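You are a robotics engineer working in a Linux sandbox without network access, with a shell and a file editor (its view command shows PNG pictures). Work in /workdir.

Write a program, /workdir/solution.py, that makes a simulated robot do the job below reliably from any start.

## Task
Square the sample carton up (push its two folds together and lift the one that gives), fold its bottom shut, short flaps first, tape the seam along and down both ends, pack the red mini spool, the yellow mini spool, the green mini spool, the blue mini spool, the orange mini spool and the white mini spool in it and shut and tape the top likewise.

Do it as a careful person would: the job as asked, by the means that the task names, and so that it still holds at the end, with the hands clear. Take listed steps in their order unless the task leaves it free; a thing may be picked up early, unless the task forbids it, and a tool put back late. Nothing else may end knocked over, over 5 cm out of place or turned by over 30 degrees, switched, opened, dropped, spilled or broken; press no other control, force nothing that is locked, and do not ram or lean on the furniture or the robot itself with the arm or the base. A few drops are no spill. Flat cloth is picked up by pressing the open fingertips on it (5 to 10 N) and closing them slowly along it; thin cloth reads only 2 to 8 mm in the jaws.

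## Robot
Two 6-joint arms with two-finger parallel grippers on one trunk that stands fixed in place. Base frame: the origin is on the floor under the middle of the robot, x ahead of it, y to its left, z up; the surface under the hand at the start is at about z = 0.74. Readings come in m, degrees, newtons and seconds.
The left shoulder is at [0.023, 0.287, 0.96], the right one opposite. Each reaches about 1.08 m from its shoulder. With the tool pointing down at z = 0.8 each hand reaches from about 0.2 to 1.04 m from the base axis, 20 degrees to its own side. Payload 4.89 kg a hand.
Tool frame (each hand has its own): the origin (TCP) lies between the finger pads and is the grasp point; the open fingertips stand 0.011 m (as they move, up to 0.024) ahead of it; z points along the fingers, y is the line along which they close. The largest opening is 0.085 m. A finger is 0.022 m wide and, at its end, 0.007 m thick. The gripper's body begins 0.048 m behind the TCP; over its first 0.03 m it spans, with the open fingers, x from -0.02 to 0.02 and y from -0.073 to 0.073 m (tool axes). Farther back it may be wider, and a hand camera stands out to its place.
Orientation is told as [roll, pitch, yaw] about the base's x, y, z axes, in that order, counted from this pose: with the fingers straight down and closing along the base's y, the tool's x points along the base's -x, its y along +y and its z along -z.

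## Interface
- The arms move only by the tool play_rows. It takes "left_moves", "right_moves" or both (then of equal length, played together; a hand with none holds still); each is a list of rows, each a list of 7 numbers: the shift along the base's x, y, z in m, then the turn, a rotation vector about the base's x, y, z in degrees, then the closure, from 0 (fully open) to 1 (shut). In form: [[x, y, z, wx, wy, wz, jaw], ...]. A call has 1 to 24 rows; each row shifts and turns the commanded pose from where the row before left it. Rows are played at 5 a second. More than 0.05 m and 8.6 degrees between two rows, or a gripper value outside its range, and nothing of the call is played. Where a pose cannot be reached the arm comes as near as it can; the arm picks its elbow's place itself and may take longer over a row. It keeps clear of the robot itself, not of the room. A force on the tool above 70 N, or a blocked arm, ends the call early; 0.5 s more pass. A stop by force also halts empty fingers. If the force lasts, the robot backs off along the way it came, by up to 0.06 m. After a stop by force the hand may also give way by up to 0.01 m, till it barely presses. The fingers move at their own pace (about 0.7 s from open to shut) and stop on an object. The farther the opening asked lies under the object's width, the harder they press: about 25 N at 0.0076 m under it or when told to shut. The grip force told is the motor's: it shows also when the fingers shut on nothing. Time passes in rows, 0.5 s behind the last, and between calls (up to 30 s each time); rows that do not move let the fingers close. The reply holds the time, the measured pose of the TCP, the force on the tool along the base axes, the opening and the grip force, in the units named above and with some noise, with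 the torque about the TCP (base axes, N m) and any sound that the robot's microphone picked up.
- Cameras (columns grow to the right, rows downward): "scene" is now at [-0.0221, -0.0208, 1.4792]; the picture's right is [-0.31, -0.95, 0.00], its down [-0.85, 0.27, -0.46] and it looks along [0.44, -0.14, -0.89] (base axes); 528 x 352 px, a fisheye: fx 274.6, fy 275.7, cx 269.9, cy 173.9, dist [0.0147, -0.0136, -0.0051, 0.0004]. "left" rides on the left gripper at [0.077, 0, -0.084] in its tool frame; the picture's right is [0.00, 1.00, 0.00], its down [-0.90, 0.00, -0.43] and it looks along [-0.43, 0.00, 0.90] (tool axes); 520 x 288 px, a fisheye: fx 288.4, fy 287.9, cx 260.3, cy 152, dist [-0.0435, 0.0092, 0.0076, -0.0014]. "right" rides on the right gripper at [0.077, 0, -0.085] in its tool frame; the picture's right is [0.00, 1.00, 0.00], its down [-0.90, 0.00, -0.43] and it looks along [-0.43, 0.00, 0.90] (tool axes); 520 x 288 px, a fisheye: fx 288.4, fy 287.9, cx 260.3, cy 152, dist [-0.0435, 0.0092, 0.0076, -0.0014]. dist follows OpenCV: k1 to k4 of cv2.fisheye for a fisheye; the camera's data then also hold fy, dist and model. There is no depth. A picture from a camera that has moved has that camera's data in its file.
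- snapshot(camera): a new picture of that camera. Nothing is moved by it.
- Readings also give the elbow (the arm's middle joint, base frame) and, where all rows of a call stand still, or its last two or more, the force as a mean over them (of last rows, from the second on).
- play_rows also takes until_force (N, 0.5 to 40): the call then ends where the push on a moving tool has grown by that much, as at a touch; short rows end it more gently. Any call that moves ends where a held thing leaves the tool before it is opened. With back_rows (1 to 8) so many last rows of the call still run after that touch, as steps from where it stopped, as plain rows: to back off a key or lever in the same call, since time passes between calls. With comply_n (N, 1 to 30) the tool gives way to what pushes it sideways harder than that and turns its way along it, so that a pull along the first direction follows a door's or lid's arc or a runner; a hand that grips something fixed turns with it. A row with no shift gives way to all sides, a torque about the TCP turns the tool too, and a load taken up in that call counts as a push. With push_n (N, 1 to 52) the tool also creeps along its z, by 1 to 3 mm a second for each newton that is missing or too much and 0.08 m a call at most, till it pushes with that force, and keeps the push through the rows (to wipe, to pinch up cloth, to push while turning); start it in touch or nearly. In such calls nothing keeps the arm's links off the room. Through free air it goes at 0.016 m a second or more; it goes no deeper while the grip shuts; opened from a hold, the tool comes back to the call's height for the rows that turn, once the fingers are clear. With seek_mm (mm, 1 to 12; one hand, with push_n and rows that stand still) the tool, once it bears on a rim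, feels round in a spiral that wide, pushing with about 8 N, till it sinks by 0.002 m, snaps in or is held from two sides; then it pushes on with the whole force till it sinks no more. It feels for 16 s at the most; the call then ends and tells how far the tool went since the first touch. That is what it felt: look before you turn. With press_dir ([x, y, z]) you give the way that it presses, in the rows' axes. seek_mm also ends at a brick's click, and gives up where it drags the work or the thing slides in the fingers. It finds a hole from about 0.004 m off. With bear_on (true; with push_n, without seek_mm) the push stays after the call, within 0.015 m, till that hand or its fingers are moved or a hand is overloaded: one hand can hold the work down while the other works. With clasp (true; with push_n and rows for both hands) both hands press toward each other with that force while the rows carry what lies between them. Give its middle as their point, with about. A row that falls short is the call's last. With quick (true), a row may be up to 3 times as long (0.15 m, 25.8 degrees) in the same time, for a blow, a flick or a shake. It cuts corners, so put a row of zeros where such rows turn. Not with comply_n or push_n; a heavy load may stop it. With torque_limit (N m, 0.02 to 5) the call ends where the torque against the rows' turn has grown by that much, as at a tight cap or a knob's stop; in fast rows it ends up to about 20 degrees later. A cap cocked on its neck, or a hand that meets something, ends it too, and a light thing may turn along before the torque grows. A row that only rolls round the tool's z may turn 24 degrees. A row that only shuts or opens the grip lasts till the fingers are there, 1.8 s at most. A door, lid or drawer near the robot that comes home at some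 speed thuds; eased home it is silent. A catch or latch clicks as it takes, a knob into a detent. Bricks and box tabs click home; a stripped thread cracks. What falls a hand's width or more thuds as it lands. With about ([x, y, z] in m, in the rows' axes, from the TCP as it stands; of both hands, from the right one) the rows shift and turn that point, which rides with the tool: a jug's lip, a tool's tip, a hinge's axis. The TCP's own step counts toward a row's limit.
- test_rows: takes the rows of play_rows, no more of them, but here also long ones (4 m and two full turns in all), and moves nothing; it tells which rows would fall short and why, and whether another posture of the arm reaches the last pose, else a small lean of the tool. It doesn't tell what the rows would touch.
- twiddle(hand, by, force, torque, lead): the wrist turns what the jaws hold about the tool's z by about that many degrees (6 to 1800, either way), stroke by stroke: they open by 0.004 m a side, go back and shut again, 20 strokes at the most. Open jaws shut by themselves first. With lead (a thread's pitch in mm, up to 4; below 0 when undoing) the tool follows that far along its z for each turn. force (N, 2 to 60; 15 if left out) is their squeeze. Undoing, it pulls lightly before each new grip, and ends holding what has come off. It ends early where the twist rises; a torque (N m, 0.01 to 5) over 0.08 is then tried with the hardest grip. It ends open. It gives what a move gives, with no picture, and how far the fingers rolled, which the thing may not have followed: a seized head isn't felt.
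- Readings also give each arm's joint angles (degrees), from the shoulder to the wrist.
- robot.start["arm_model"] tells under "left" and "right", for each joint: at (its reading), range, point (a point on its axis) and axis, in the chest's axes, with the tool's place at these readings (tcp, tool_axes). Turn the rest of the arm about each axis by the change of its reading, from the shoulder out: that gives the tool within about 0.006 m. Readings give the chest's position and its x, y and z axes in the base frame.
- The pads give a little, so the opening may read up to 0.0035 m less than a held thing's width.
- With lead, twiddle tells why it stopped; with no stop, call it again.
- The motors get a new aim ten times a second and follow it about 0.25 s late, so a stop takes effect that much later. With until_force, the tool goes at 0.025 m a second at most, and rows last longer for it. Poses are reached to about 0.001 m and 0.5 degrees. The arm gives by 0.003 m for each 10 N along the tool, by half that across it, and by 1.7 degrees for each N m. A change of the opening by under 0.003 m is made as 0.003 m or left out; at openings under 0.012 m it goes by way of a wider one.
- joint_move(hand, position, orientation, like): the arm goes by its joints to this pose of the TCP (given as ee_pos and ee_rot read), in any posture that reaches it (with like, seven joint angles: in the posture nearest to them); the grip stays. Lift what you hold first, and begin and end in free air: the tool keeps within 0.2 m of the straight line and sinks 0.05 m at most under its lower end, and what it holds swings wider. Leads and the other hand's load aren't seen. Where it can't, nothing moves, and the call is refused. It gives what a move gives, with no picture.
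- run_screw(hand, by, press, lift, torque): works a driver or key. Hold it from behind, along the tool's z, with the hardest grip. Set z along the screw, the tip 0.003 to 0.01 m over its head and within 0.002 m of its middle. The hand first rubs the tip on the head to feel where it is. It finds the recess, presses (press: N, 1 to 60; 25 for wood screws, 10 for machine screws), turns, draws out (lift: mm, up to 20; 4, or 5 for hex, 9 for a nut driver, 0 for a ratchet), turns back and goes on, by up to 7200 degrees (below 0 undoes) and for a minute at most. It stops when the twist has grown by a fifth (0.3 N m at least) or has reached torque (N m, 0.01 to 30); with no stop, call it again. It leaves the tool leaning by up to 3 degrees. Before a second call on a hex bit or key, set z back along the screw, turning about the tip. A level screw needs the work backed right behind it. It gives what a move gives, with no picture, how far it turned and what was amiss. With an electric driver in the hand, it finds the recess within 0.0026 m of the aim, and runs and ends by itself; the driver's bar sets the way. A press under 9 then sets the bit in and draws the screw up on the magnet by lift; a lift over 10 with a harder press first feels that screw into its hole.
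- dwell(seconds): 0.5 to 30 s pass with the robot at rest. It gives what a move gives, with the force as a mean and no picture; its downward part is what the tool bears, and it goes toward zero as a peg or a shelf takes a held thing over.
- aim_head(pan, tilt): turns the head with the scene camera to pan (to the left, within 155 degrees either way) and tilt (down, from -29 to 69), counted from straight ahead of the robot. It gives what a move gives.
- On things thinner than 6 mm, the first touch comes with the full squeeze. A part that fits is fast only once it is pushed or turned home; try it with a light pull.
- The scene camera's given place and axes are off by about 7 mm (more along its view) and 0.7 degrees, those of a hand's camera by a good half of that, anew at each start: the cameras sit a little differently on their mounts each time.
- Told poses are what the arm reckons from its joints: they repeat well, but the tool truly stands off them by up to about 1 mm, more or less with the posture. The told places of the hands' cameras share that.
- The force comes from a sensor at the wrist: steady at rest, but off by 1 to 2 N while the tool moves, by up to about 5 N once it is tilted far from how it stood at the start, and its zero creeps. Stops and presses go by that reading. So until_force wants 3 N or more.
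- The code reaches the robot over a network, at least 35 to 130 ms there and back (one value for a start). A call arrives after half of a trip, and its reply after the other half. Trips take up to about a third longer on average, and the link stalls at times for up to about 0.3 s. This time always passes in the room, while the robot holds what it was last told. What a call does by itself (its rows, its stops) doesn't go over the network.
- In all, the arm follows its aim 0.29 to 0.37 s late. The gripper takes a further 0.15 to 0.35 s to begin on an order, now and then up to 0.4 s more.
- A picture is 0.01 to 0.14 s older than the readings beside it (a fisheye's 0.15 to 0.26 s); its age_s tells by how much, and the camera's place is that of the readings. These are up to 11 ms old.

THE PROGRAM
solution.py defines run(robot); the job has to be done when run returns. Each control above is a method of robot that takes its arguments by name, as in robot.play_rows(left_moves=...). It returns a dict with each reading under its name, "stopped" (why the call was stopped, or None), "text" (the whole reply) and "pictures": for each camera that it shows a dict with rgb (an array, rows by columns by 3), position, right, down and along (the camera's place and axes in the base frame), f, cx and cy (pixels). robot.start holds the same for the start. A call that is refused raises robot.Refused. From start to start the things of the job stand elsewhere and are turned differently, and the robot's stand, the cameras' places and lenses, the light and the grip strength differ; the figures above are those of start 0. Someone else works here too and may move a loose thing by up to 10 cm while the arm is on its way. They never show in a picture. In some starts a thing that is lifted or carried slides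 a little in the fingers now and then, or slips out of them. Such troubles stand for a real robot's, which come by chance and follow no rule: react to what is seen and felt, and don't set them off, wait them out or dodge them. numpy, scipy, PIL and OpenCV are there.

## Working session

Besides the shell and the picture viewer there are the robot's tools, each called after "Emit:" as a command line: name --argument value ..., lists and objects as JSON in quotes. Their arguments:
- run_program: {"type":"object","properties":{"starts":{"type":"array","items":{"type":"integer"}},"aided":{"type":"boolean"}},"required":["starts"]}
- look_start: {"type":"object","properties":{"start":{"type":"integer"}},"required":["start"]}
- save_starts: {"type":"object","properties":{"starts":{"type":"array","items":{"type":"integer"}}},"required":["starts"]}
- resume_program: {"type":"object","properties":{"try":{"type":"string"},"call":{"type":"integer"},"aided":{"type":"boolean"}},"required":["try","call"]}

Start 0 reads:
clock: 0.0
left_ee_pos: [0.5413, 0.1452, 1.0807]
left_ee_rot: [-0.1, 0.0, 0.0]
left_ft_force: [0.0, 0.0, 0.0]
left_moment: [0.0, 0.0, 0.0]
left_opening: 0.0851
left_finger_force: 0.1
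left_joint angles: [15.7, 6.7, 0.0, 92.0, 98.8, 90.0, 15.7]
left_elbow: [0.106, 0.4002, 1.3819]
right_ee_pos: [0.6165, -0.3983, 1.0734]
right_ee_rot: [-0.1, 0.0, -0.1]
right_ft_force: [0.0, 0.0, 0.0]
right_moment: [0.0, 0.0, 0.0]
right_opening: 0.0851
right_finger_force: 0.0
right_joint angles: [-11.6, 7.4, 0.0, 92.3, 99.6, 90.1, -11.6]
right_elbow: [0.1149, -0.4241, 1.381]
chest position: [-0.0001, -0.0001, 0.96]
chest axes: [[1.0, -0.0002, 0.0], [0.0002, 1.0, 0.0], [0.0, 0.0, 1.0]]
head pan, tilt: [-18.0, 62.7]
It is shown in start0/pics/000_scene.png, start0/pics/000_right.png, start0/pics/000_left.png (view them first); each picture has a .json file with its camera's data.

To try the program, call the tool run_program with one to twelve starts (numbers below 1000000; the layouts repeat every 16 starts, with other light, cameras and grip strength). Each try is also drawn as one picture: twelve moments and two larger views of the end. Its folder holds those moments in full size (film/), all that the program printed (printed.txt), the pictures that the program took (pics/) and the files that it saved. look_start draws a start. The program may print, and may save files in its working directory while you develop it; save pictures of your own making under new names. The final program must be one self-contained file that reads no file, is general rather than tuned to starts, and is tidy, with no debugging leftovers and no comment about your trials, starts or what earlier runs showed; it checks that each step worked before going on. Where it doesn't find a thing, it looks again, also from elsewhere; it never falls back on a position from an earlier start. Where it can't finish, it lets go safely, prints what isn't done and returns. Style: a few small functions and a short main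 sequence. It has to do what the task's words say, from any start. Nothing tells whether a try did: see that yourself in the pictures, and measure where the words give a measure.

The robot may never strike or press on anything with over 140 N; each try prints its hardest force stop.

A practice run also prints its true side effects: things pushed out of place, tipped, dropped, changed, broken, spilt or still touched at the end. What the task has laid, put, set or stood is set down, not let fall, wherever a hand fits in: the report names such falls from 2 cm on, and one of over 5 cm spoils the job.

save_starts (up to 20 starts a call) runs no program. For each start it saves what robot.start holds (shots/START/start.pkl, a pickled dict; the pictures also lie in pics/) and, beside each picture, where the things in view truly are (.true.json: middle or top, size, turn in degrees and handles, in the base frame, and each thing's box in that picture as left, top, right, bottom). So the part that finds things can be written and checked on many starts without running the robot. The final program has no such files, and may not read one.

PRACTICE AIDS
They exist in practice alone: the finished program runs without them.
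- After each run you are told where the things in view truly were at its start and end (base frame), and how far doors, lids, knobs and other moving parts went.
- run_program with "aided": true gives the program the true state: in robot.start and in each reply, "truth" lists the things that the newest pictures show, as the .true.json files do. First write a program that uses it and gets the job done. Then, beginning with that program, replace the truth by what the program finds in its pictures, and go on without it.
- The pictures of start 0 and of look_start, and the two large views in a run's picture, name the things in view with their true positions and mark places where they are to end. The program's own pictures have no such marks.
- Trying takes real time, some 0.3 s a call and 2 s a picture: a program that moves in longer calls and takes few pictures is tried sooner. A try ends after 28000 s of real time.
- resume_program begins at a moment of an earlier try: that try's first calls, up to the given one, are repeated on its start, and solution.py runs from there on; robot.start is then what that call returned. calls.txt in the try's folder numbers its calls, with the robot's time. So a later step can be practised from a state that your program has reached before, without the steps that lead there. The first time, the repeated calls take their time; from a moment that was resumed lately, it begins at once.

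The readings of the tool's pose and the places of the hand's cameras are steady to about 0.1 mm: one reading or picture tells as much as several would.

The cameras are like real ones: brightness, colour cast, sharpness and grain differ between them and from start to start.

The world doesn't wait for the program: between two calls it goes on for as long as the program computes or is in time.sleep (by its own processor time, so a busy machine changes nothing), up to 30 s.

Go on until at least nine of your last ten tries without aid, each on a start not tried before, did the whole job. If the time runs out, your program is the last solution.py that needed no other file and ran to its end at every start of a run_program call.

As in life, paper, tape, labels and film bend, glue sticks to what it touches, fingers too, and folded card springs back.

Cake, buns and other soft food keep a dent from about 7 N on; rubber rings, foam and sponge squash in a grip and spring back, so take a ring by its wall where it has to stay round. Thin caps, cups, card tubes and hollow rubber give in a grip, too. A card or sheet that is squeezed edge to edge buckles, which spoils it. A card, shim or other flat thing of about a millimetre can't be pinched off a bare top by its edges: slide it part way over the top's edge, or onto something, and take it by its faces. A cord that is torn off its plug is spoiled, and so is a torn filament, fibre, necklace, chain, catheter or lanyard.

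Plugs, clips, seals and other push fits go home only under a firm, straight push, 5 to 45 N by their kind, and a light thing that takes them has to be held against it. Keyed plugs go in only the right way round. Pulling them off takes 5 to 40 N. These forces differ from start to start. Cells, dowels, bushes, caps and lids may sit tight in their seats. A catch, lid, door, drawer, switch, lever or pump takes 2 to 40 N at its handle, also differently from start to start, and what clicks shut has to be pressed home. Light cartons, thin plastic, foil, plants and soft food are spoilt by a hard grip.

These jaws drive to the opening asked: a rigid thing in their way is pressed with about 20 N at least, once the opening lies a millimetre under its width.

```bash
cd /workdir; ls -laR . | head -50; cat start0/pics/*.json; nproc; free -g; python3 -V; pip list 2>/dev/null
```

```text
.:
total 16
drwxr-xr-x  4 agent agent 4096 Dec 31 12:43 .
drwxr-xr-x 22 root  root  4096 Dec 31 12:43 ..
drwxr-xr-x  2 agent agent 4096 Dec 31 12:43 pics
drwxr-xr-x  3 agent agent 4096 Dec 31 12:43 start0

./pics:
total 8
drwxr-xr-x 2 agent agent 4096 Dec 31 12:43 .
drwxr-xr-x 4 agent agent 4096 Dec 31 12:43 ..

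./start0:
total 12
drwxr-xr-x 3 agent agent 4096 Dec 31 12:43 .
drwxr-xr-x 4 agent agent 4096 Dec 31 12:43 ..
drwxr-xr-x 2 agent agent 4096 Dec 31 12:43 pics

./start0/pics:
total 744
drwxr-xr-x 2 agent agent   4096 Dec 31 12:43 .
drwxr-xr-x 3 agent agent   4096 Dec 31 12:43 ..
-rw-r--r-- 1 agent agent    273 Jan  1  1970 000_left.json
-rw-r--r-- 1 agent agent 238429 Jan  1  1970 000_left.png
-rw-r--r-- 1 agent agent    275 Jan  1  1970 000_right.json
-rw-r--r-- 1 agent agent 216123 Jan  1  1970 000_right.png
-rw-r--r-- 1 agent agent    277 Jan  1  1970 000_scene.json
-rw-r--r-- 1 agent agent 280418 Jan  1  1970 000_scene.png
{"position": [0.4642, 0.1446, 1.1654], "right": [0.0015, 1.0, -0.0006], "down": [0.9023, -0.001, 0.4311], "along": [0.4311, -0.0012, -0.9023], "f": 288.4, "cx": 260.3, "cy": 152.0, "fy": 287.9, "dist": [-0.0435, 0.0092, 0.0076, -0.0014], "model": "fisheye", "age_s": 0.224}{"position": [0.5405, -0.3984, 1.1584], "right": [0.0023, 1.0, -0.0007], "down": [0.9027, -0.0018, 0.4302], "along": [0.4302, -0.0015, -0.9027], "f": 288.4, "cx": 260.3, "cy": 152.0, "fy": 287.9, "dist": [-0.0435, 0.0092, 0.0076, -0.0014], "model": "fisheye", "age_s": 0.196}{"position": [-0.0221, -0.0208, 1.4792], "right": [-0.3092, -0.951, 0.0], "down": [-0.8451, 0.2748, -0.4586], "along": [0.4361, -0.1418, -0.8887], "f": 274.6, "cx": 269.9, "cy": 173.9, "fy": 275.7, "dist": [0.0147, -0.0136, -0.0051, 0.0004], "model": "fisheye", "age_s": 0.193}2
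               total        used        free      shared  buff/cache   available
Mem:               3           0           3           0           0           3
Swap:              0           0           0
Python 3.13.15
```

View /workdir/start0/pics/000_scene.png

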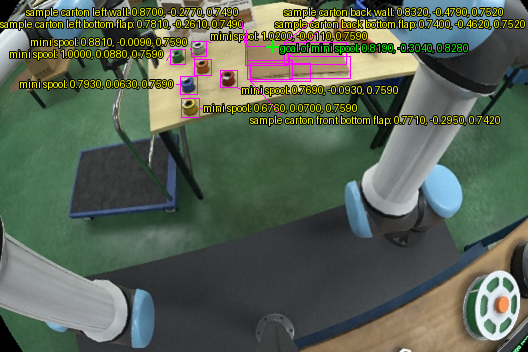

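View /workdir/start0/pics/000_right.png

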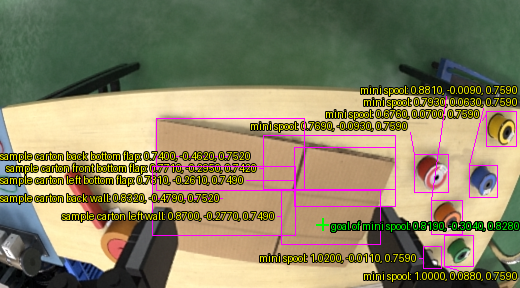

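View /workdir/start0/pics/000_left.png

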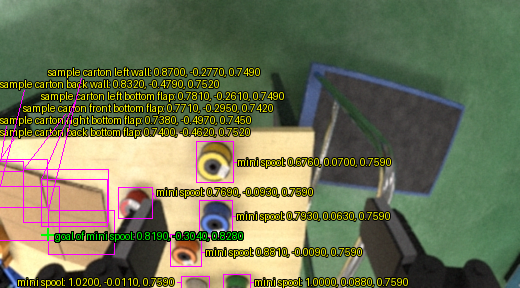

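Emit:
save_starts --starts '[0,1,2,3,4,5,6,7,8,9,10,11,12,13,14,15]'

```text
shots/0: start.pkl, pics/000_scene.true.json, pics/000_right.true.json, pics/000_left.true.json
shots/1: start.pkl, pics/000_scene.true.json, pics/000_right.true.json, pics/000_left.true.json
shots/2: start.pkl, pics/000_scene.true.json, pics/000_right.true.json, pics/000_left.true.json
shots/3: start.pkl, pics/000_scene.true.json, pics/000_right.true.json, pics/000_left.true.json
shots/4: start.pkl, pics/000_scene.true.json, pics/000_right.true.json, pics/000_left.true.json
shots/5: start.pkl, pics/000_scene.true.json, pics/000_right.true.json, pics/000_left.true.json
shots/6: start.pkl, pics/000_scene.true.json, pics/000_right.true.json, pics/000_left.true.json
shots/7: start.pkl, pics/000_scene.true.json, pics/000_right.true.json, pics/000_left.true.json
shots/8: start.pkl, pics/000_scene.true.json, pics/000_right.true.json, pics/000_left.true.json
shots/9: start.pkl, pics/000_scene.true.json, pics/000_right.true.json, pics/000_left.true.json
shots/10: start.pkl, pics/000_scene.true.json, pics/000_right.true.json, pics/000_left.true.json
shots/11: start.pkl, pics/000_scene.true.json, pics/000_right.true.json, pics/000_left.true.json
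shots/12: start.pkl, pics/000_scene.true.json, pics/000_right.true.json, pics/000_left.true.json
shots/13: start.pkl, pics/000_scene.true.json, pics/000_right.true.json, pics/000_left.true.json
shots/14: start.pkl, pics/000_scene.true.json, pics/000_right.true.json, pics/000_left.true.json
shots/15: start.pkl, pics/000_scene.true.json, pics/000_right.true.json, pics/000_left.true.json
```

Emit:
look_start --start 0

```text
clock: 0.0
left_ee_pos: [0.5413, 0.1452, 1.0807]
left_ee_rot: [-0.1, 0.0, 0.0]
left_ft_force: [0.0, 0.0, 0.0]
left_moment: [0.0, 0.0, 0.0]
left_opening: 0.0851
left_finger_force: 0.1
left_joint angles: [15.7, 6.7, 0.0, 92.0, 98.8, 90.0, 15.7]
left_elbow: [0.106, 0.4002, 1.3819]
right_ee_pos: [0.6165, -0.3983, 1.0734]
right_ee_rot: [-0.1, 0.0, -0.1]
right_ft_force: [0.0, 0.0, 0.0]
right_moment: [0.0, 0.0, 0.0]
right_opening: 0.0851
right_finger_force: 0.0
right_joint angles: [-11.6, 7.4, 0.0, 92.3, 99.6, 90.1, -11.6]
right_elbow: [0.1149, -0.4241, 1.381]
chest position: [-0.0001, -0.0001, 0.96]
chest axes: [[1.0, -0.0002, 0.0], [0.0002, 1.0, 0.0], [0.0, 0.0, 1.0]]
head pan, tilt: [-18.0, 62.7]
pictures: runs/002_start0/pics/000_scene.png, runs/002_start0/pics/000_right.png, runs/002_start0/pics/000_left.png
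```

```bash
cd /workdir; for c in scene right left; do echo $c; python3 -c "
import json
d=json.load(open('shots/0/pics/000_$c.true.json'))
if isinstance(d,list):
  for x in d: print(x)
else: print(json.dumps(d,indent=0))
"; done; python3 -c "
import pickle
d=pickle.load(open('shots/0/start.pkl','rb'))
for k,v in d.items():
  if k!='pictures': print(k,v)
for k,v in d['pictures'].items(): print(k,{a:(b if a!='rgb' else b.shape) for a,b in v.items()})
"; python3 -c "
import numpy,scipy,cv2,PIL;print(numpy.__version__,scipy.__version__,cv2.__version__)
import pkgutil;print([m.name for m in pkgutil.iter_modules() if 'site-packages' in str(m.module_finder)])"; which gcc g++ cc clang
```

```text
scene
{
"time_s": 0.0,
"things": [
{
"name": "mini spool",
"centre": [
0.769,
-0.093,
0.759
],
"size": [
0.054,
0.054,
0.038
],
"yaw": -125.0,
"tilt": 0,
"foot_top_z": [
0.74,
0.778
],
"box": [
220,
70,
237,
87
]
},
{
"name": "sample carton inside",
"top": [
0.819,
-0.304,
0.828
],
"size": [
0.228,
0.158
],
"yaw": -100.0
},
{
"name": "mini spool",
"centre": [
0.676,
0.07,
0.759
],
"size": [
0.054,
0.054,
0.038
],
"yaw": 151.0,
"tilt": 0,
"foot_top_z": [
0.74,
0.778
],
"box": [
181,
98,
199,
117
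]
},
{
"name": "mini spool",
"centre": [
1.0,
0.088,
0.759
],
"size": [
0.054,
0.054,
0.038
],
"yaw": -178.0,
"tilt": 0,
"foot_top_z": [
0.74,
0.778
],
"box": [
170,
49,
185,
64
]
},
{
"name": "mini spool",
"centre": [
0.793,
0.063,
0.759
],
"size": [
0.054,
0.054,
0.038
],
"yaw": 104.0,
"tilt": 0,
"foot_top_z": [
0.74,
0.778
],
"box": [
180,
76,
197,
94
]
},
{
"name": "mini spool",
"centre": [
0.881,
-0.009,
0.759
],
"size": [
0.054,
0.054,
0.038
],
"yaw": 104.0,
"tilt": 0,
"foot_top_z": [
0.74,
0.778
],
"box": [
194,
59,
211,
75
]
},
{
"name": "mini spool",
"centre": [
1.02,
-0.011,
0.759
],
"size": [
0.054,
0.054,
0.038
],
"yaw": 110.0,
"tilt": 0,
"foot_top_z": [
0.74,
0.778
],
"box": [
191,
41,
206,
56
]
},
{
"name": "sample carton back bottom flap",
"centre": [
0.74,
-0.462,
0.752
],
"handles": [
[
0.699,
-0.494,
0.752
]
],
"moves": "turns",
"axis": [
-0.18,
-0.98,
0.0
],
"pivot": [
0.783,
-0.47,
0.752
],
"now": 0.0,
"shut_open": [
90.0,
0.0
],
"box": [
289,
56,
350,
78
]
},
{
"name": "sample carton right bottom flap",
"centre": [
0.738,
-0.497,
0.745
],
"handles": [
[
0.708,
-0.464,
0.744
]
],
"moves": "turns",
"axis": [
0.18,
0.98,
-0.03
],
"pivot": [
0.78,
-0.505,
0.745
],
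"now": -0.0,
"shut_open": [
90.0,
0.0
]
},
{
"name": "sample carton front bottom flap",
"centre": [
0.771,
-0.295,
0.742
],
"handles": [
[
0.744,
-0.25,
0.742
]
],
"moves": "turns",
"axis": [
0.18,
0.98,
0.0
],
"pivot": [
0.813,
-0.303,
0.742
],
"now": 0.0,
"shut_open": [
90.0,
0.0
],
"box": [
250,
63,
310,
81
]
},
{
"name": "sample carton left bottom flap",
"centre": [
0.781,
-0.261,
0.749
],
"handles": [
[
0.742,
-0.281,
0.75
]
],
"moves": "turns",
"axis": [
-0.18,
-0.98,
0.03
],
"pivot": [
0.824,
-0.269,
0.749
],
"now": 0.0,
"shut_open": [
90.0,
0.0
],
"box": [
247,
60,
292,
79
]
},
{
"name": "sample carton back wall",
"centre": [
0.832,
-0.479,
0.752
],
"moves": "turns",
"axis": [
-0.98,
0.18,
0.0
],
"pivot": [
0.811,
-0.597,
0.75
],
"now": 178.0,
"shut_open": [
90.0,
0.0
],
"box": [
284,
42,
346,
64
]
},
{
"name": "sample carton left wall",
"centre": [
0.87,
-0.277,
0.749
],
"moves": "turns",
"axis": [
-0.98,
0.18,
0.0
],
"pivot": [
0.854,
-0.361,
0.75
],
"now": 2.0,
"shut_open": [
90.0,
0.0
],
"box": [
245,
46,
288,
65
]
}
]
}
right
{
"time_s": 0.0,
"things": [
{
"name": "mini spool",
"centre": [
0.769,
-0.093,
0.759
],
"size": [
0.054,
0.054,
0.038
],
"yaw": -125.0,
"tilt": 0,
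"foot_top_z": [
0.74,
0.778
],
"box": [
414,
154,
448,
192
]
},
{
"name": "sample carton inside",
"top": [
0.819,
-0.304,
0.828
],
"size": [
0.228,
0.158
],
"yaw": -100.0
},
{
"name": "mini spool",
"centre": [
0.676,
0.07,
0.759
],
"size": [
0.054,
0.054,
0.038
],
"yaw": 151.0,
"tilt": 0,
"foot_top_z": [
0.74,
0.778
],
"box": [
486,
111,
516,
146
]
},
{
"name": "mini spool",
"centre": [
1.0,
0.088,
0.759
],
"size": [
0.054,
0.054,
0.038
],
"yaw": -178.0,
"tilt": 0,
"foot_top_z": [
0.74,
0.778
],
"box": [
444,
235,
473,
266
]
},
{
"name": "mini spool",
"centre": [
0.793,
0.063,
0.759
],
"size": [
0.054,
0.054,
0.038
],
"yaw": 104.0,
"tilt": 0,
"foot_top_z": [
0.74,
0.778
],
"box": [
469,
165,
497,
197
]
},
{
"name": "mini spool",
"centre": [
0.881,
-0.009,
0.759
],
"size": [
0.054,
0.054,
0.038
],
"yaw": 104.0,
"tilt": 0,
"foot_top_z": [
0.74,
0.778
],
"box": [
431,
200,
462,
234
]
},
{
"name": "mini spool",
"centre": [
1.02,
-0.011,
0.759
],
"size": [
0.054,
0.054,
0.038
],
"yaw": 110.0,
"tilt": 0,
"foot_top_z": [
0.74,
0.778
],
"box": [
423,
246,
441,
268
]
},
{
"name": "sample carton back bottom flap",
"centre": [
0.74,
-0.462,
0.752
],
"handles": [
[
0.699,
-0.494,
0.752
]
],
"moves": "turns",
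"axis": [
-0.18,
-0.98,
0.0
],
"pivot": [
0.783,
-0.47,
0.752
],
"now": 0.0,
"shut_open": [
90.0,
0.0
],
"box": [
156,
118,
304,
190
]
},
{
"name": "sample carton right bottom flap",
"centre": [
0.738,
-0.497,
0.745
],
"handles": [
[
0.708,
-0.464,
0.744
]
],
"moves": "turns",
"axis": [
0.18,
0.98,
-0.03
],
"pivot": [
0.78,
-0.505,
0.745
],
"now": -0.0,
"shut_open": [
90.0,
0.0
]
},
{
"name": "sample carton front bottom flap",
"centre": [
0.771,
-0.295,
0.742
],
"handles": [
[
0.744,
-0.25,
0.742
]
],
"moves": "turns",
"axis": [
0.18,
0.98,
0.0
],
"pivot": [
0.813,
-0.303,
0.742
],
"now": 0.0,
"shut_open": [
90.0,
0.0
],
"box": [
263,
135,
395,
189
]
},
{
"name": "sample carton left bottom flap",
"centre": [
0.781,
-0.261,
0.749
],
"handles": [
[
0.742,
-0.281,
0.75
]
],
"moves": "turns",
"axis": [
-0.18,
-0.98,
0.03
],
"pivot": [
0.824,
-0.269,
0.749
],
"now": 0.0,
"shut_open": [
90.0,
0.0
],
"box": [
294,
147,
395,
206
]
},
{
"name": "sample carton back wall",
"centre": [
0.832,
-0.479,
0.752
],
"moves": "turns",
"axis": [
-0.98,
0.18,
0.0
],
"pivot": [
0.811,
-0.597,
0.75
],
"now": 178.0,
"shut_open": [
90.0,
0.0
],
"box": [
152,
166,
295,
235
]
},
{
"name": "sample carton left wall",
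"centre": [
0.87,
-0.277,
0.749
],
"moves": "turns",
"axis": [
-0.98,
0.18,
0.0
],
"pivot": [
0.854,
-0.361,
0.75
],
"now": 2.0,
"shut_open": [
90.0,
0.0
],
"box": [
281,
190,
380,
244
]
}
]
}
left
{
"time_s": 0.0,
"things": [
{
"name": "mini spool",
"centre": [
0.769,
-0.093,
0.759
],
"size": [
0.054,
0.054,
0.038
],
"yaw": -125.0,
"tilt": 0,
"foot_top_z": [
0.74,
0.778
],
"box": [
118,
187,
152,
218
]
},
{
"name": "sample carton inside",
"top": [
0.819,
-0.304,
0.828
],
"size": [
0.228,
0.158
],
"yaw": -100.0
},
{
"name": "mini spool",
"centre": [
0.676,
0.07,
0.759
],
"size": [
0.054,
0.054,
0.038
],
"yaw": 151.0,
"tilt": 0,
"foot_top_z": [
0.74,
0.778
],
"box": [
196,
141,
233,
182
]
},
{
"name": "mini spool",
"centre": [
1.0,
0.088,
0.759
],
"size": [
0.054,
0.054,
0.038
],
"yaw": -178.0,
"tilt": 0,
"foot_top_z": [
0.74,
0.778
],
"box": [
223,
274,
250,
300
]
},
{
"name": "mini spool",
"centre": [
0.793,
0.063,
0.759
],
"size": [
0.054,
0.054,
0.038
],
"yaw": 104.0,
"tilt": 0,
"foot_top_z": [
0.74,
0.778
],
"box": [
199,
200,
232,
237
]
},
{
"name": "mini spool",
"centre": [
0.881,
-0.009,
0.759
],
"size": [
0.054,
0.054,
0.038
],
"yaw": 104.0,
"tilt": 0,
"foot_top_z": [
0.74,
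0.778
],
"box": [
170,
234,
201,
266
]
},
{
"name": "mini spool",
"centre": [
1.02,
-0.011,
0.759
],
"size": [
0.054,
0.054,
0.038
],
"yaw": 110.0,
"tilt": 0,
"foot_top_z": [
0.74,
0.778
],
"box": [
181,
276,
209,
303
]
},
{
"name": "sample carton back bottom flap",
"centre": [
0.74,
-0.462,
0.752
],
"handles": [
[
0.699,
-0.494,
0.752
]
],
"moves": "turns",
"axis": [
-0.18,
-0.98,
0.0
],
"pivot": [
0.783,
-0.47,
0.752
],
"now": 0.0,
"shut_open": [
90.0,
0.0
],
"box": [
-18,
159,
47,
207
]
},
{
"name": "sample carton right bottom flap",
"centre": [
0.738,
-0.497,
0.745
],
"handles": [
[
0.708,
-0.464,
0.744
]
],
"moves": "turns",
"axis": [
0.18,
0.98,
-0.03
],
"pivot": [
0.78,
-0.505,
0.745
],
"now": -0.0,
"shut_open": [
90.0,
0.0
],
"box": [
-10,
161,
23,
171
]
},
{
"name": "sample carton front bottom flap",
"centre": [
0.771,
-0.295,
0.742
],
"handles": [
[
0.744,
-0.25,
0.742
]
],
"moves": "turns",
"axis": [
0.18,
0.98,
0.0
],
"pivot": [
0.813,
-0.303,
0.742
],
"now": 0.0,
"shut_open": [
90.0,
0.0
],
"box": [
23,
169,
108,
222
]
},
{
"name": "sample carton left bottom flap",
"centre": [
0.781,
-0.261,
0.749
],
"handles": [
[
0.742,
-0.281,
0.75
]
],
"moves": "turns",
"axis": [
-0.18,
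-0.98,
0.03
],
"pivot": [
0.824,
-0.269,
0.749
],
"now": 0.0,
"shut_open": [
90.0,
0.0
],
"box": [
41,
179,
107,
226
]
},
{
"name": "sample carton back wall",
"centre": [
0.832,
-0.479,
0.752
],
"moves": "turns",
"axis": [
-0.98,
0.18,
0.0
],
"pivot": [
0.811,
-0.597,
0.75
],
"now": 178.0,
"shut_open": [
90.0,
0.0
],
"box": [
-11,
186,
59,
240
]
},
{
"name": "sample carton left wall",
"centre": [
0.87,
-0.277,
0.749
],
"moves": "turns",
"axis": [
-0.98,
0.18,
0.0
],
"pivot": [
0.854,
-0.361,
0.75
],
"now": 2.0,
"shut_open": [
90.0,
0.0
],
"box": [
48,
210,
114,
254
]
}
]
}
stopped None
text clock: 0.0
left_ee_pos: [0.5413, 0.1452, 1.0807]
left_ee_rot: [-0.1, 0.0, 0.0]
left_ft_force: [0.0, 0.0, 0.0]
left_moment: [0.0, 0.0, 0.0]
left_opening: 0.0851
left_finger_force: 0.1
left_joint angles: [15.7, 6.7, 0.0, 92.0, 98.8, 90.0, 15.7]
left_elbow: [0.106, 0.4002, 1.3819]
right_ee_pos: [0.6165, -0.3983, 1.0734]
right_ee_rot: [-0.1, 0.0, -0.1]
right_ft_force: [0.0, 0.0, 0.0]
right_moment: [0.0, 0.0, 0.0]
right_opening: 0.0851
right_finger_force: 0.0
right_joint angles: [-11.6, 7.4, 0.0, 92.3, 99.6, 90.1, -11.6]
right_elbow: [0.1149, -0.4241, 1.381]
chest position: [-0.0001, -0.0001, 0.96]
chest axes: [[1.0, -0.0002, 0.0], [0.0002, 1.0, 0.0], [0.0, 0.0, 1.0]]
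head pan, tilt: [-18.0, 62.7]
clock 0.0
left_ee_pos [0.5413, 0.1452, 1.0807]
left_ee_rot [-0.1, 0.0, 0.0]
left_ft_force [0.0, 0.0, 0.0]
left_moment [0.0, 0.0, 0.0]
left_opening 0.0851
left_finger_force 0.1
left_joint angles [15.7, 6.7, 0.0, 92.0, 98.8, 90.0, 15.7]
left_elbow [0.106, 0.4002, 1.3819]
right_ee_pos [0.6165, -0.3983, 1.0734]
right_ee_rot [-0.1, 0.0, -0.1]
right_ft_force [0.0, 0.0, 0.0]
right_moment [0.0, 0.0, 0.0]
right_opening 0.0851
right_finger_force 0.0
right_joint angles [-11.6, 7.4, 0.0, 92.3, 99.6, 90.1, -11.6]
right_elbow [0.1149, -0.4241, 1.381]
chest position [-0.0001, -0.0001, 0.96]
chest axes [[1.0, -0.0002, 0.0], [0.0002, 1.0, 0.0], [0.0, 0.0, 1.0]]
head pan, tilt [-18.0, 62.7]
arm_model {'left': {'at': [15.68, 6.73, 0.0, 91.99, 98.75, 89.95, 15.68], 'range': [[-170.0, 170.0], [-95.0, 112.0], [0.0, 0.0], [2.0, 164.0], [-66.0, 273.0], [-170.0, 170.0], [-175.0, 175.0]], 'point': [[0.06, 0.42, 0.0], [0.0227, 0.2871, 0.0], [0.0227, 0.2871, 0.0], [0.106, 0.3998, 0.4221], [0.4791, 0.2951, 0.3627], [0.4448, 0.1728, 0.3627], [0.5411, 0.1457, 0.2627]], 'axis': [[0.0, 0.0, -1.0], [0.2703, 0.9628, 0.0], [0.0, 0.0, 0.0], [0.2703, 0.9628, 0.0], [-0.2703, -0.9628, 0.0], [0.9628, -0.2703, 0.0007], [-0.0004, 0.001, 1.0]], 'slides': [False, False, False, False, False, False, False], 'tcp': [0.5411, 0.1455, 0.1207], 'tool_axes': [[-1.0, 0.0, -0.0004], [0.0, 1.0, -0.001], [0.0004, -0.001, -1.0]]}, 'right': {'at': [-11.63, 7.38, 0.0, 92.3, 99.65, 90.07, -11.57], 'range': [[-170.0, 170.0], [-95.0, 112.0], [0.0, 0.0], [2.0, 164.0], [-66.0, 273.0], [-170.0, 170.0], [-175.0, 175.0]], 'point': [[0.06, -0.42, 0.0], [0.0878, -0.2848, 0.0], [0.0878, -0.2848, 0.0], [0.1149, -0.4241, 0.4215], [0.4933, -0.502, 0.3556], [0.5189, -0.3776, 0.3556], [0.6168, -0.3979, 0.2555]], 'axis':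 [[0.0, 0.0, 1.0], [0.2016, 0.9795, 0.0], [0.0, 0.0, 0.0], [0.2016, 0.9795, 0.0], [-0.2016, -0.9795, 0.0], [-0.9795, 0.2016, 0.0005], [-0.0008, -0.0011, -1.0]], 'slides': [False, False, False, False, False, False, False], 'tcp': [0.6167, -0.3981, 0.1135], 'tool_axes': [[-1.0, 0.0011, 0.0008], [0.0011, 1.0, -0.0011], [-0.0008, -0.0011, -1.0]]}}
scene {'position': array([-0.0221, -0.0208,  1.4792]), 'right': array([-0.3092, -0.951 ,  0.    ]), 'down': array([-0.8451,  0.2748, -0.4586]), 'along': array([ 0.4361, -0.1418, -0.8887]), 'f': 274.6, 'cx': 269.9, 'cy': 173.9, 'fy': 275.7, 'dist': array([ 0.0147, -0.0136, -0.0051,  0.0004]), 'model': 'fisheye', 'age_s': 0.193, 'rgb': (352, 528, 3)}
right {'position': array([ 0.5405, -0.3984,  1.1584]), 'right': array([ 2.3e-03,  1.0e+00, -7.0e-04]), 'down': array([ 0.9027, -0.0018,  0.4302]), 'along': array([ 0.4302, -0.0015, -0.9027]), 'f': 288.4, 'cx': 260.3, 'cy': 152.0, 'fy': 287.9, 'dist': array([-0.0435,  0.0092,  0.0076, -0.0014]), 'model': 'fisheye', 'age_s': 0.196, 'rgb': (288, 520, 3)}
left {'position': array([0.4642, 0.1446, 1.1654]), 'right': array([ 1.5e-03,  1.0e+00, -6.0e-04]), 'down': array([ 0.9023, -0.001 ,  0.4311]), 'along': array([ 0.4311, -0.0012, -0.9023]), 'f': 288.4, 'cx': 260.3, 'cy': 152.0, 'fy': 287.9, 'dist': array([-0.0435,  0.0092,  0.0076, -0.0014]), 'model': 'fisheye', 'age_s': 0.224, 'rgb': (288, 520, 3)}
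2.3.5 1.16.1 4.12.0
['OpenGL', 'PIL', 'absl', 'etils', 'fsspec', 'glfw', 'importlib_resources', 'mujoco', 'numpy', 'scipy', 'typing_extensions', 'zipp']which: no gcc in (/usr/local/sbin:/usr/local/bin:/usr/sbin:/usr/bin:/sbin:/bin)
which: no g++ in (/usr/local/sbin:/usr/local/bin:/usr/sbin:/usr/bin:/sbin:/bin)
which: no cc in (/usr/local/sbin:/usr/local/bin:/usr/sbin:/usr/bin:/sbin:/bin)
which: no clang in (/usr/local/sbin:/usr/local/bin:/usr/sbin:/usr/bin:/sbin:/bin)
```

```bash
cd /workdir; ls; cat > /tmp/s.py <<'E'
import json,pickle
for s in range(16):
    d=pickle.load(open(f'shots/{s}/start.pkl','rb'))
    print('==',s,d['left_ee_pos'],d['right_ee_pos'],d['head pan, tilt'],d['chest position'])
    seen={}
    for c in ['scene','right','left']:
        for t in json.load(open(f'shots/{s}/pics/000_{c}.true.json'))['things']:
            k=(t['name'],str(t.get('centre',t.get('top'))))
            seen[k]=t
    sp=[]
    for k,t in seen.items():
        if 'spool' in k[0]: sp.append(tuple(t['centre'][:2])); sz=t['size']; z=t['foot_top_z']; continue
        if 'flap' in k[0]: continue
        print('  ',{a:b for a,b in t.items() if a not in('box','moves','shut_open')})
    if sp: print('   spools',sz,z,sp)
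E
python3 /tmp/s.py
```

```text
pics
runs
shots
start0
== 0 [0.5413, 0.1452, 1.0807] [0.6165, -0.3983, 1.0734] [-18.0, 62.7] [-0.0001, -0.0001, 0.96]
   {'name': 'sample carton inside', 'top': [0.819, -0.304, 0.828], 'size': [0.228, 0.158], 'yaw': -100.0}
   {'name': 'sample carton back wall', 'centre': [0.832, -0.479, 0.752], 'axis': [-0.98, 0.18, 0.0], 'pivot': [0.811, -0.597, 0.75], 'now': 178.0}
   {'name': 'sample carton left wall', 'centre': [0.87, -0.277, 0.749], 'axis': [-0.98, 0.18, 0.0], 'pivot': [0.854, -0.361, 0.75], 'now': 2.0}
   spools [0.054, 0.054, 0.038] [0.74, 0.778] [(0.769, -0.093), (0.676, 0.07), (1.0, 0.088), (0.793, 0.063), (0.881, -0.009), (1.02, -0.011)]
== 1 [0.6157, 0.2748, 1.0804] [0.5312, -0.1781, 1.0046] [4.6, 42.4] [-0.0, -0.0, 0.96]
   {'name': 'sample carton', 'centre': [0.771, -0.141, 0.742], 'size': [0.24, 0.101, 0.004], 'yaw': -80.0, 'tilt': 0, 'foot_top_z': [0.74, 0.743]}
   {'name': 'sample carton inside', 'top': [0.727, -0.149, 0.828], 'size': [0.228, 0.158], 'yaw': -80.0}
   {'name': 'sample carton left wall', 'centre': [0.765, -0.106, 0.749], 'axis': [-0.99, -0.17, 0.0], 'pivot': [0.78, -0.19, 0.75], 'now': 2.0}
   {'name': 'sample carton back wall', 'centre': [0.801, -0.308, 0.752], 'axis': [-0.99, -0.17, 0.0], 'pivot': [0.821, -0.427, 0.75], 'now': 178.0}
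   spools [0.054, 0.054, 0.038] [0.74, 0.778] [(0.918, 0.221), (0.921, 0.087), (0.827, 0.043), (0.832, 0.123), (0.712, 0.044), (0.801, 0.268)]
== 2 [0.6247, 0.317, 0.979] [0.6063, -0.2162, 1.0757] [-4.1, 46.5] [0.0001, 0.0001, 0.9598]
   {'name': 'sample carton', 'centre': [0.85, -0.192, 0.742], 'size': [0.24, 0.101, 0.004], 'yaw': -121.0, 'tilt': 0, 'foot_top_z': [0.74, 0.743]}
   {'name': 'sample carton inside', 'top': [0.812, -0.169, 0.828], 'size': [0.228, 0.158], 'yaw': -121.0}
   {'name': 'sample carton back wall', 'centre': [0.763, -0.338, 0.752], 'axis': [-0.86, 0.51, 0.0], 'pivot': [0.701, -0.441, 0.75], 'now': 178.0}
   {'name': 'sample carton left wall', 'centre': [0.868, -0.162, 0.749], 'axis': [-0.86, 0.51, 0.0], 'pivot': [0.824, -0.235, 0.75], 'now': 2.0}
   spools [0.054, 0.054, 0.038] [0.74, 0.778] [(0.749, 0.171), (0.658, 0.078), (0.808, 0.039), (0.652, -0.129), (0.868, 0.192), (0.902, 0.069)]
== 3 [0.6854, 0.3939, 1.0768] [0.6294, -0.265, 1.0188] [-25.9, 62.0] [-0.0002, -0.0, 0.9602]
   {'name': 'sample carton', 'centre': [0.661, -0.163, 0.742], 'size': [0.24, 0.101, 0.004], 'yaw': -89.0, 'tilt': 0, 'foot_top_z': [0.74, 0.743]}
   {'name': 'sample carton inside', 'top': [0.616, -0.163, 0.828], 'size': [0.228, 0.158], 'yaw': -89.0}
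   {'name': 'sample carton back wall', 'centre': [0.664, -0.332, 0.752], 'axis': [-1.0, -0.02, 0.0], 'pivot': [0.666, -0.452, 0.75], 'now': 178.0}
   {'name': 'sample carton left wall', 'centre': [0.66, -0.127, 0.749], 'axis': [-1.0, -0.02, 0.0], 'pivot': [0.662, -0.212, 0.75], 'now': 2.0}
   spools [0.054, 0.054, 0.038] [0.74, 0.778] [(0.559, 0.085), (0.566, 0.24), (0.657, 0.06), (0.761, 0.228), (0.791, -0.001), (0.884, 0.065)]
== 4 [0.5162, 0.2178, 1.0853] [0.6201, -0.2253, 0.9826] [2.0, 46.7] [0.0001, -0.0001, 0.9598]
   {'name': 'sample carton', 'centre': [0.675, -0.165, 0.742], 'size': [0.24, 0.101, 0.004], 'yaw': -90.0, 'tilt': 0, 'foot_top_z': [0.74, 0.743]}
   {'name': 'sample carton inside', 'top': [0.63, -0.165, 0.828], 'size': [0.228, 0.158], 'yaw': -90.0}
   {'name': 'sample carton left wall', 'centre': [0.675, -0.13, 0.749], 'axis': [-1.0, 0.0, 0.0], 'pivot': [0.675, -0.215, 0.75], 'now': 2.0}
   {'name': 'sample carton back wall', 'centre': [0.675, -0.335, 0.752], 'axis': [-1.0, 0.0, 0.0], 'pivot': [0.675, -0.455, 0.75], 'now': 178.0}
   spools [0.054, 0.054, 0.038] [0.74, 0.778] [(0.729, 0.193), (0.643, 0.21), (0.68, 0.03), (0.553, 0.123), (0.852, -0.004), (0.812, 0.164)]
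== 5 [0.4985, 0.3426, 0.9825] [0.6479, -0.1755, 0.9983] [0.1, 57.1] [0.0002, 0.0001, 0.96]
   {'name': 'sample carton', 'centre': [0.706, -0.094, 0.742], 'size': [0.24, 0.101, 0.004], 'yaw': -122.0, 'tilt': 0, 'foot_top_z': [0.74, 0.743]}
   {'name': 'sample carton inside', 'top': [0.668, -0.071, 0.828], 'size': [0.228, 0.158], 'yaw': -122.0}
   {'name': 'sample carton back wall', 'centre': [0.617, -0.239, 0.752], 'axis': [-0.85, 0.52, 0.0], 'pivot': [0.554, -0.341, 0.75], 'now': 178.0}
   {'name': 'sample carton left wall', 'centre': [0.725, -0.065, 0.749], 'axis': [-0.85, 0.52, 0.0], 'pivot': [0.68, -0.137, 0.75], 'now': 2.0}
   spools [0.054, 0.054, 0.038] [0.74, 0.778] [(0.668, 0.34), (0.62, 0.213), (0.535, 0.026), (0.573, 0.12), (0.76, 0.13), (0.756, 0.321)]
== 6 [0.5736, 0.3377, 0.9878] [0.5376, -0.1579, 1.0767] [1.9, 41.4] [-0.0001, -0.0001, 0.9598]
   {'name': 'sample carton inside', 'top': [0.829, -0.063, 0.828], 'size': [0.228, 0.158], 'yaw': -98.0}
   spools [0.054, 0.054, 0.038] [0.74, 0.778] [(0.868, 0.221), (0.721, 0.219), (0.696, 0.335), (0.85, 0.351), (0.828, 0.137), (0.936, 0.131)]
== 7 [0.5248, 0.1981, 1.0537] [0.5326, -0.1745, 1.0804] [9.2, 24.8] [0.0001, 0.0, 0.9601]
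   {'name': 'sample carton inside', 'top': [0.78, -0.165, 0.828], 'size': [0.228, 0.158], 'yaw': -90.0}
   {'name': 'sample carton left wall', 'centre': [0.825, -0.13, 0.749], 'axis': [-1.0, 0.0, 0.0], 'pivot': [0.825, -0.215, 0.75], 'now': 2.0}
   spools [0.054, 0.054, 0.038] [0.74, 0.778] [(0.931, 0.107), (0.693, 0.148), (1.014, 0.006), (1.018, 0.143), (0.883, 0.016), (0.826, 0.098)]
== 8 [0.5136, 0.2242, 1.0423] [0.6325, -0.253, 1.0848] [-13.1, 49.5] [0.0, 0.0002, 0.9599]
   {'name': 'sample carton', 'centre': [0.725, -0.215, 0.742], 'size': [0.24, 0.101, 0.004], 'yaw': -90.0, 'tilt': 0, 'foot_top_z': [0.74, 0.743]}
   {'name': 'sample carton inside', 'top': [0.68, -0.215, 0.828], 'size': [0.228, 0.158], 'yaw': -90.0}
   {'name': 'sample carton left wall', 'centre': [0.725, -0.18, 0.749], 'axis': [-1.0, 0.0, 0.0], 'pivot': [0.725, -0.265, 0.75], 'now': 2.0}
   {'name': 'sample carton back wall', 'centre': [0.725, -0.385, 0.752], 'axis': [-1.0, 0.0, 0.0], 'pivot': [0.725, -0.505, 0.75], 'now': 178.0}
   spools [0.054, 0.054, 0.038] [0.74, 0.778] [(0.602, 0.102), (0.677, 0.169), (0.834, 0.042), (0.819, 0.137), (0.919, -0.021), (0.903, 0.124)]
== 9 [0.6848, 0.304, 1.0116] [0.6515, -0.3216, 1.0006] [13.4, 38.2] [-0.0, -0.0001, 0.96]
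   {'name': 'sample carton', 'centre': [0.794, -0.257, 0.742], 'size': [0.24, 0.101, 0.004], 'yaw': -76.0, 'tilt': 0, 'foot_top_z': [0.74, 0.743]}
   {'name': 'sample carton inside', 'top': [0.751, -0.267, 0.828], 'size': [0.228, 0.158], 'yaw': -76.0}
   {'name': 'sample carton left wall', 'centre': [0.785, -0.223, 0.749], 'axis': [-0.97, -0.24, 0.0], 'pivot': [0.806, -0.305, 0.75], 'now': 2.0}
   {'name': 'sample carton back wall', 'centre': [0.835, -0.422, 0.752], 'axis': [-0.97, -0.24, 0.0], 'pivot': [0.863, -0.538, 0.75], 'now': 178.0}
   spools [0.054, 0.054, 0.038] [0.74, 0.778] [(0.704, 0.05), (0.68, 0.139), (0.914, 0.033), (0.929, 0.141), (0.768, -0.04), (0.815, 0.055)]
== 10 [0.5098, 0.3294, 1.0594] [0.534, -0.1694, 1.0826] [11.7, 48.0] [-0.0002, 0.0001, 0.9601]
   {'name': 'sample carton', 'centre': [0.72, -0.079, 0.742], 'size': [0.24, 0.101, 0.004], 'yaw': -84.0, 'tilt': 0, 'foot_top_z': [0.74, 0.743]}
   {'name': 'sample carton inside', 'top': [0.675, -0.084, 0.828], 'size': [0.228, 0.158], 'yaw': -84.0}
   {'name': 'sample carton back wall', 'centre': [0.738, -0.248, 0.752], 'axis': [-0.99, -0.11, 0.0], 'pivot': [0.751, -0.368, 0.75], 'now': 178.0}
   {'name': 'sample carton left wall', 'centre': [0.716, -0.045, 0.749], 'axis': [-0.99, -0.11, 0.0], 'pivot': [0.725, -0.129, 0.75], 'now': 2.0}
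   spools [0.054, 0.054, 0.038] [0.74, 0.778] [(0.547, 0.117), (0.864, 0.261), (0.676, 0.1), (0.751, 0.13), (0.838, 0.116), (0.66, 0.29)]
== 11 [0.7217, 0.2913, 1.0019] [0.5974, -0.2581, 0.9925] [-19.2, 30.4] [-0.0, 0.0, 0.96]
   {'name': 'sample carton', 'centre': [0.857, -0.19, 0.742], 'size': [0.24, 0.101, 0.004], 'yaw': -116.0, 'tilt': 0, 'foot_top_z': [0.74, 0.743]}
   {'name': 'sample carton inside', 'top': [0.817, -0.17, 0.828], 'size': [0.228, 0.158], 'yaw': -116.0}
   {'name': 'sample carton back wall', 'centre': [0.782, -0.342, 0.752], 'axis': [-0.89, 0.45, 0.0], 'pivot': [0.728, -0.449, 0.75], 'now': 178.0}
   {'name': 'sample carton left wall', 'centre': [0.873, -0.159, 0.749], 'axis': [-0.89, 0.45, 0.0], 'pivot': [0.835, -0.235, 0.75], 'now': 2.0}
   spools [0.054, 0.054, 0.038] [0.74, 0.778] [(0.704, -0.062), (0.771, 0.199), (0.947, 0.162), (0.734, 0.059), (0.919, -0.002), (0.832, 0.071)]
== 12 [0.6155, 0.2211, 1.0465] [0.644, -0.202, 1.0237] [-0.2, 44.5] [0.0001, 0.0001, 0.96]
   {'name': 'sample carton', 'centre': [0.811, -0.193, 0.742], 'size': [0.24, 0.101, 0.004], 'yaw': -112.0, 'tilt': 0, 'foot_top_z': [0.74, 0.743]}
   {'name': 'sample carton inside', 'top': [0.77, -0.176, 0.828], 'size': [0.228, 0.158], 'yaw': -112.0}
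   {'name': 'sample carton back wall', 'centre': [0.747, -0.35, 0.752], 'axis': [-0.93, 0.38, 0.0], 'pivot': [0.702, -0.461, 0.75], 'now': 178.0}
   {'name': 'sample carton left wall', 'centre': [0.825, -0.16, 0.749], 'axis': [-0.93, 0.38, 0.0], 'pivot': [0.793, -0.239, 0.75], 'now': 2.0}
   spools [0.054, 0.054, 0.038] [0.74, 0.778] [(0.821, 0.121), (0.639, 0.073), (0.757, 0.015), (0.751, 0.212), (0.862, 0.004), (0.848, 0.223)]
== 13 [0.6251, 0.3565, 0.987] [0.5253, -0.1959, 1.0708] [-3.9, 44.9] [-0.0001, -0.0, 0.96]
   {'name': 'sample carton', 'centre': [0.728, -0.187, 0.742], 'size': [0.24, 0.101, 0.004], 'yaw': -82.0, 'tilt': 0, 'foot_top_z': [0.74, 0.743]}
   {'name': 'sample carton inside', 'top': [0.684, -0.193, 0.828], 'size': [0.228, 0.158], 'yaw': -82.0}
   {'name': 'sample carton left wall', 'centre': [0.724, -0.152, 0.749], 'axis': [-0.99, -0.14, 0.0], 'pivot': [0.735, -0.237, 0.75], 'now': 2.0}
   {'name': 'sample carton back wall', 'centre': [0.752, -0.355, 0.752], 'axis': [-0.99, -0.14, 0.0], 'pivot': [0.768, -0.474, 0.75], 'now': 178.0}
   spools [0.054, 0.054, 0.038] [0.74, 0.778] [(0.712, 0.269), (0.646, 0.018), (0.746, 0.056), (0.799, 0.185), (0.832, 0.019), (0.92, 0.147)]
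== 14 [0.6503, 0.3513, 1.0521] [0.6986, -0.2672, 0.996] [25.4, 61.9] [-0.0, 0.0, 0.9601]
   {'name': 'sample carton', 'centre': [0.825, -0.115, 0.742], 'size': [0.24, 0.101, 0.004], 'yaw': -90.0, 'tilt': 0, 'foot_top_z': [0.74, 0.743]}
   {'name': 'sample carton inside', 'top': [0.78, -0.115, 0.828], 'size': [0.228, 0.158], 'yaw': -90.0}
   {'name': 'sample carton back wall', 'centre': [0.825, -0.285, 0.752], 'axis': [-1.0, 0.0, 0.0], 'pivot': [0.825, -0.405, 0.75], 'now': 178.0}
   {'name': 'sample carton left wall', 'centre': [0.825, -0.08, 0.749], 'axis': [-1.0, 0.0, 0.0], 'pivot': [0.825, -0.165, 0.75], 'now': 2.0}
   spools [0.054, 0.054, 0.038] [0.74, 0.778] [(0.696, 0.059), (0.677, 0.216), (0.787, 0.271), (0.831, 0.064), (0.765, 0.166), (1.019, 0.18)]
== 15 [0.6159, 0.3525, 1.0839] [0.5867, -0.2553, 1.0589] [19.2, 29.1] [-0.0, 0.0, 0.9598]
   {'name': 'sample carton', 'centre': [0.714, -0.151, 0.742], 'size': [0.24, 0.101, 0.004], 'yaw': -89.0, 'tilt': 0, 'foot_top_z': [0.74, 0.743]}
   {'name': 'sample carton inside', 'top': [0.669, -0.151, 0.828], 'size': [0.228, 0.158], 'yaw': -89.0}
   {'name': 'sample carton back wall', 'centre': [0.716, -0.32, 0.752], 'axis': [-1.0, -0.02, 0.0], 'pivot': [0.718, -0.44, 0.75], 'now': 178.0}
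   {'name': 'sample carton left wall', 'centre': [0.713, -0.115, 0.749], 'axis': [-1.0, -0.02, 0.0], 'pivot': [0.714, -0.2, 0.75], 'now': 2.0}
   spools [0.054, 0.054, 0.038] [0.74, 0.778] [(0.555, 0.032), (0.578, 0.217), (0.803, 0.199), (0.703, 0.112), (0.673, 0.236), (0.783, 0.04)]
```

```bash
cd /workdir; python3 -c "
import pickle,numpy as np
from PIL import Image
for c in ['scene','right']:
  ims=[pickle.load(open(f'shots/{s}/start.pkl','rb'))['pictures'][c]['rgb'] for s in range(16)]
  if c=='scene': ims=[i[:220] for i in ims]
  Image.fromarray(np.vstack([np.hstack(ims[i*4:i*4+4]) for i in range(4)])).save(f'pics/all_{c}.png')
"
```

```text
(no output)
```

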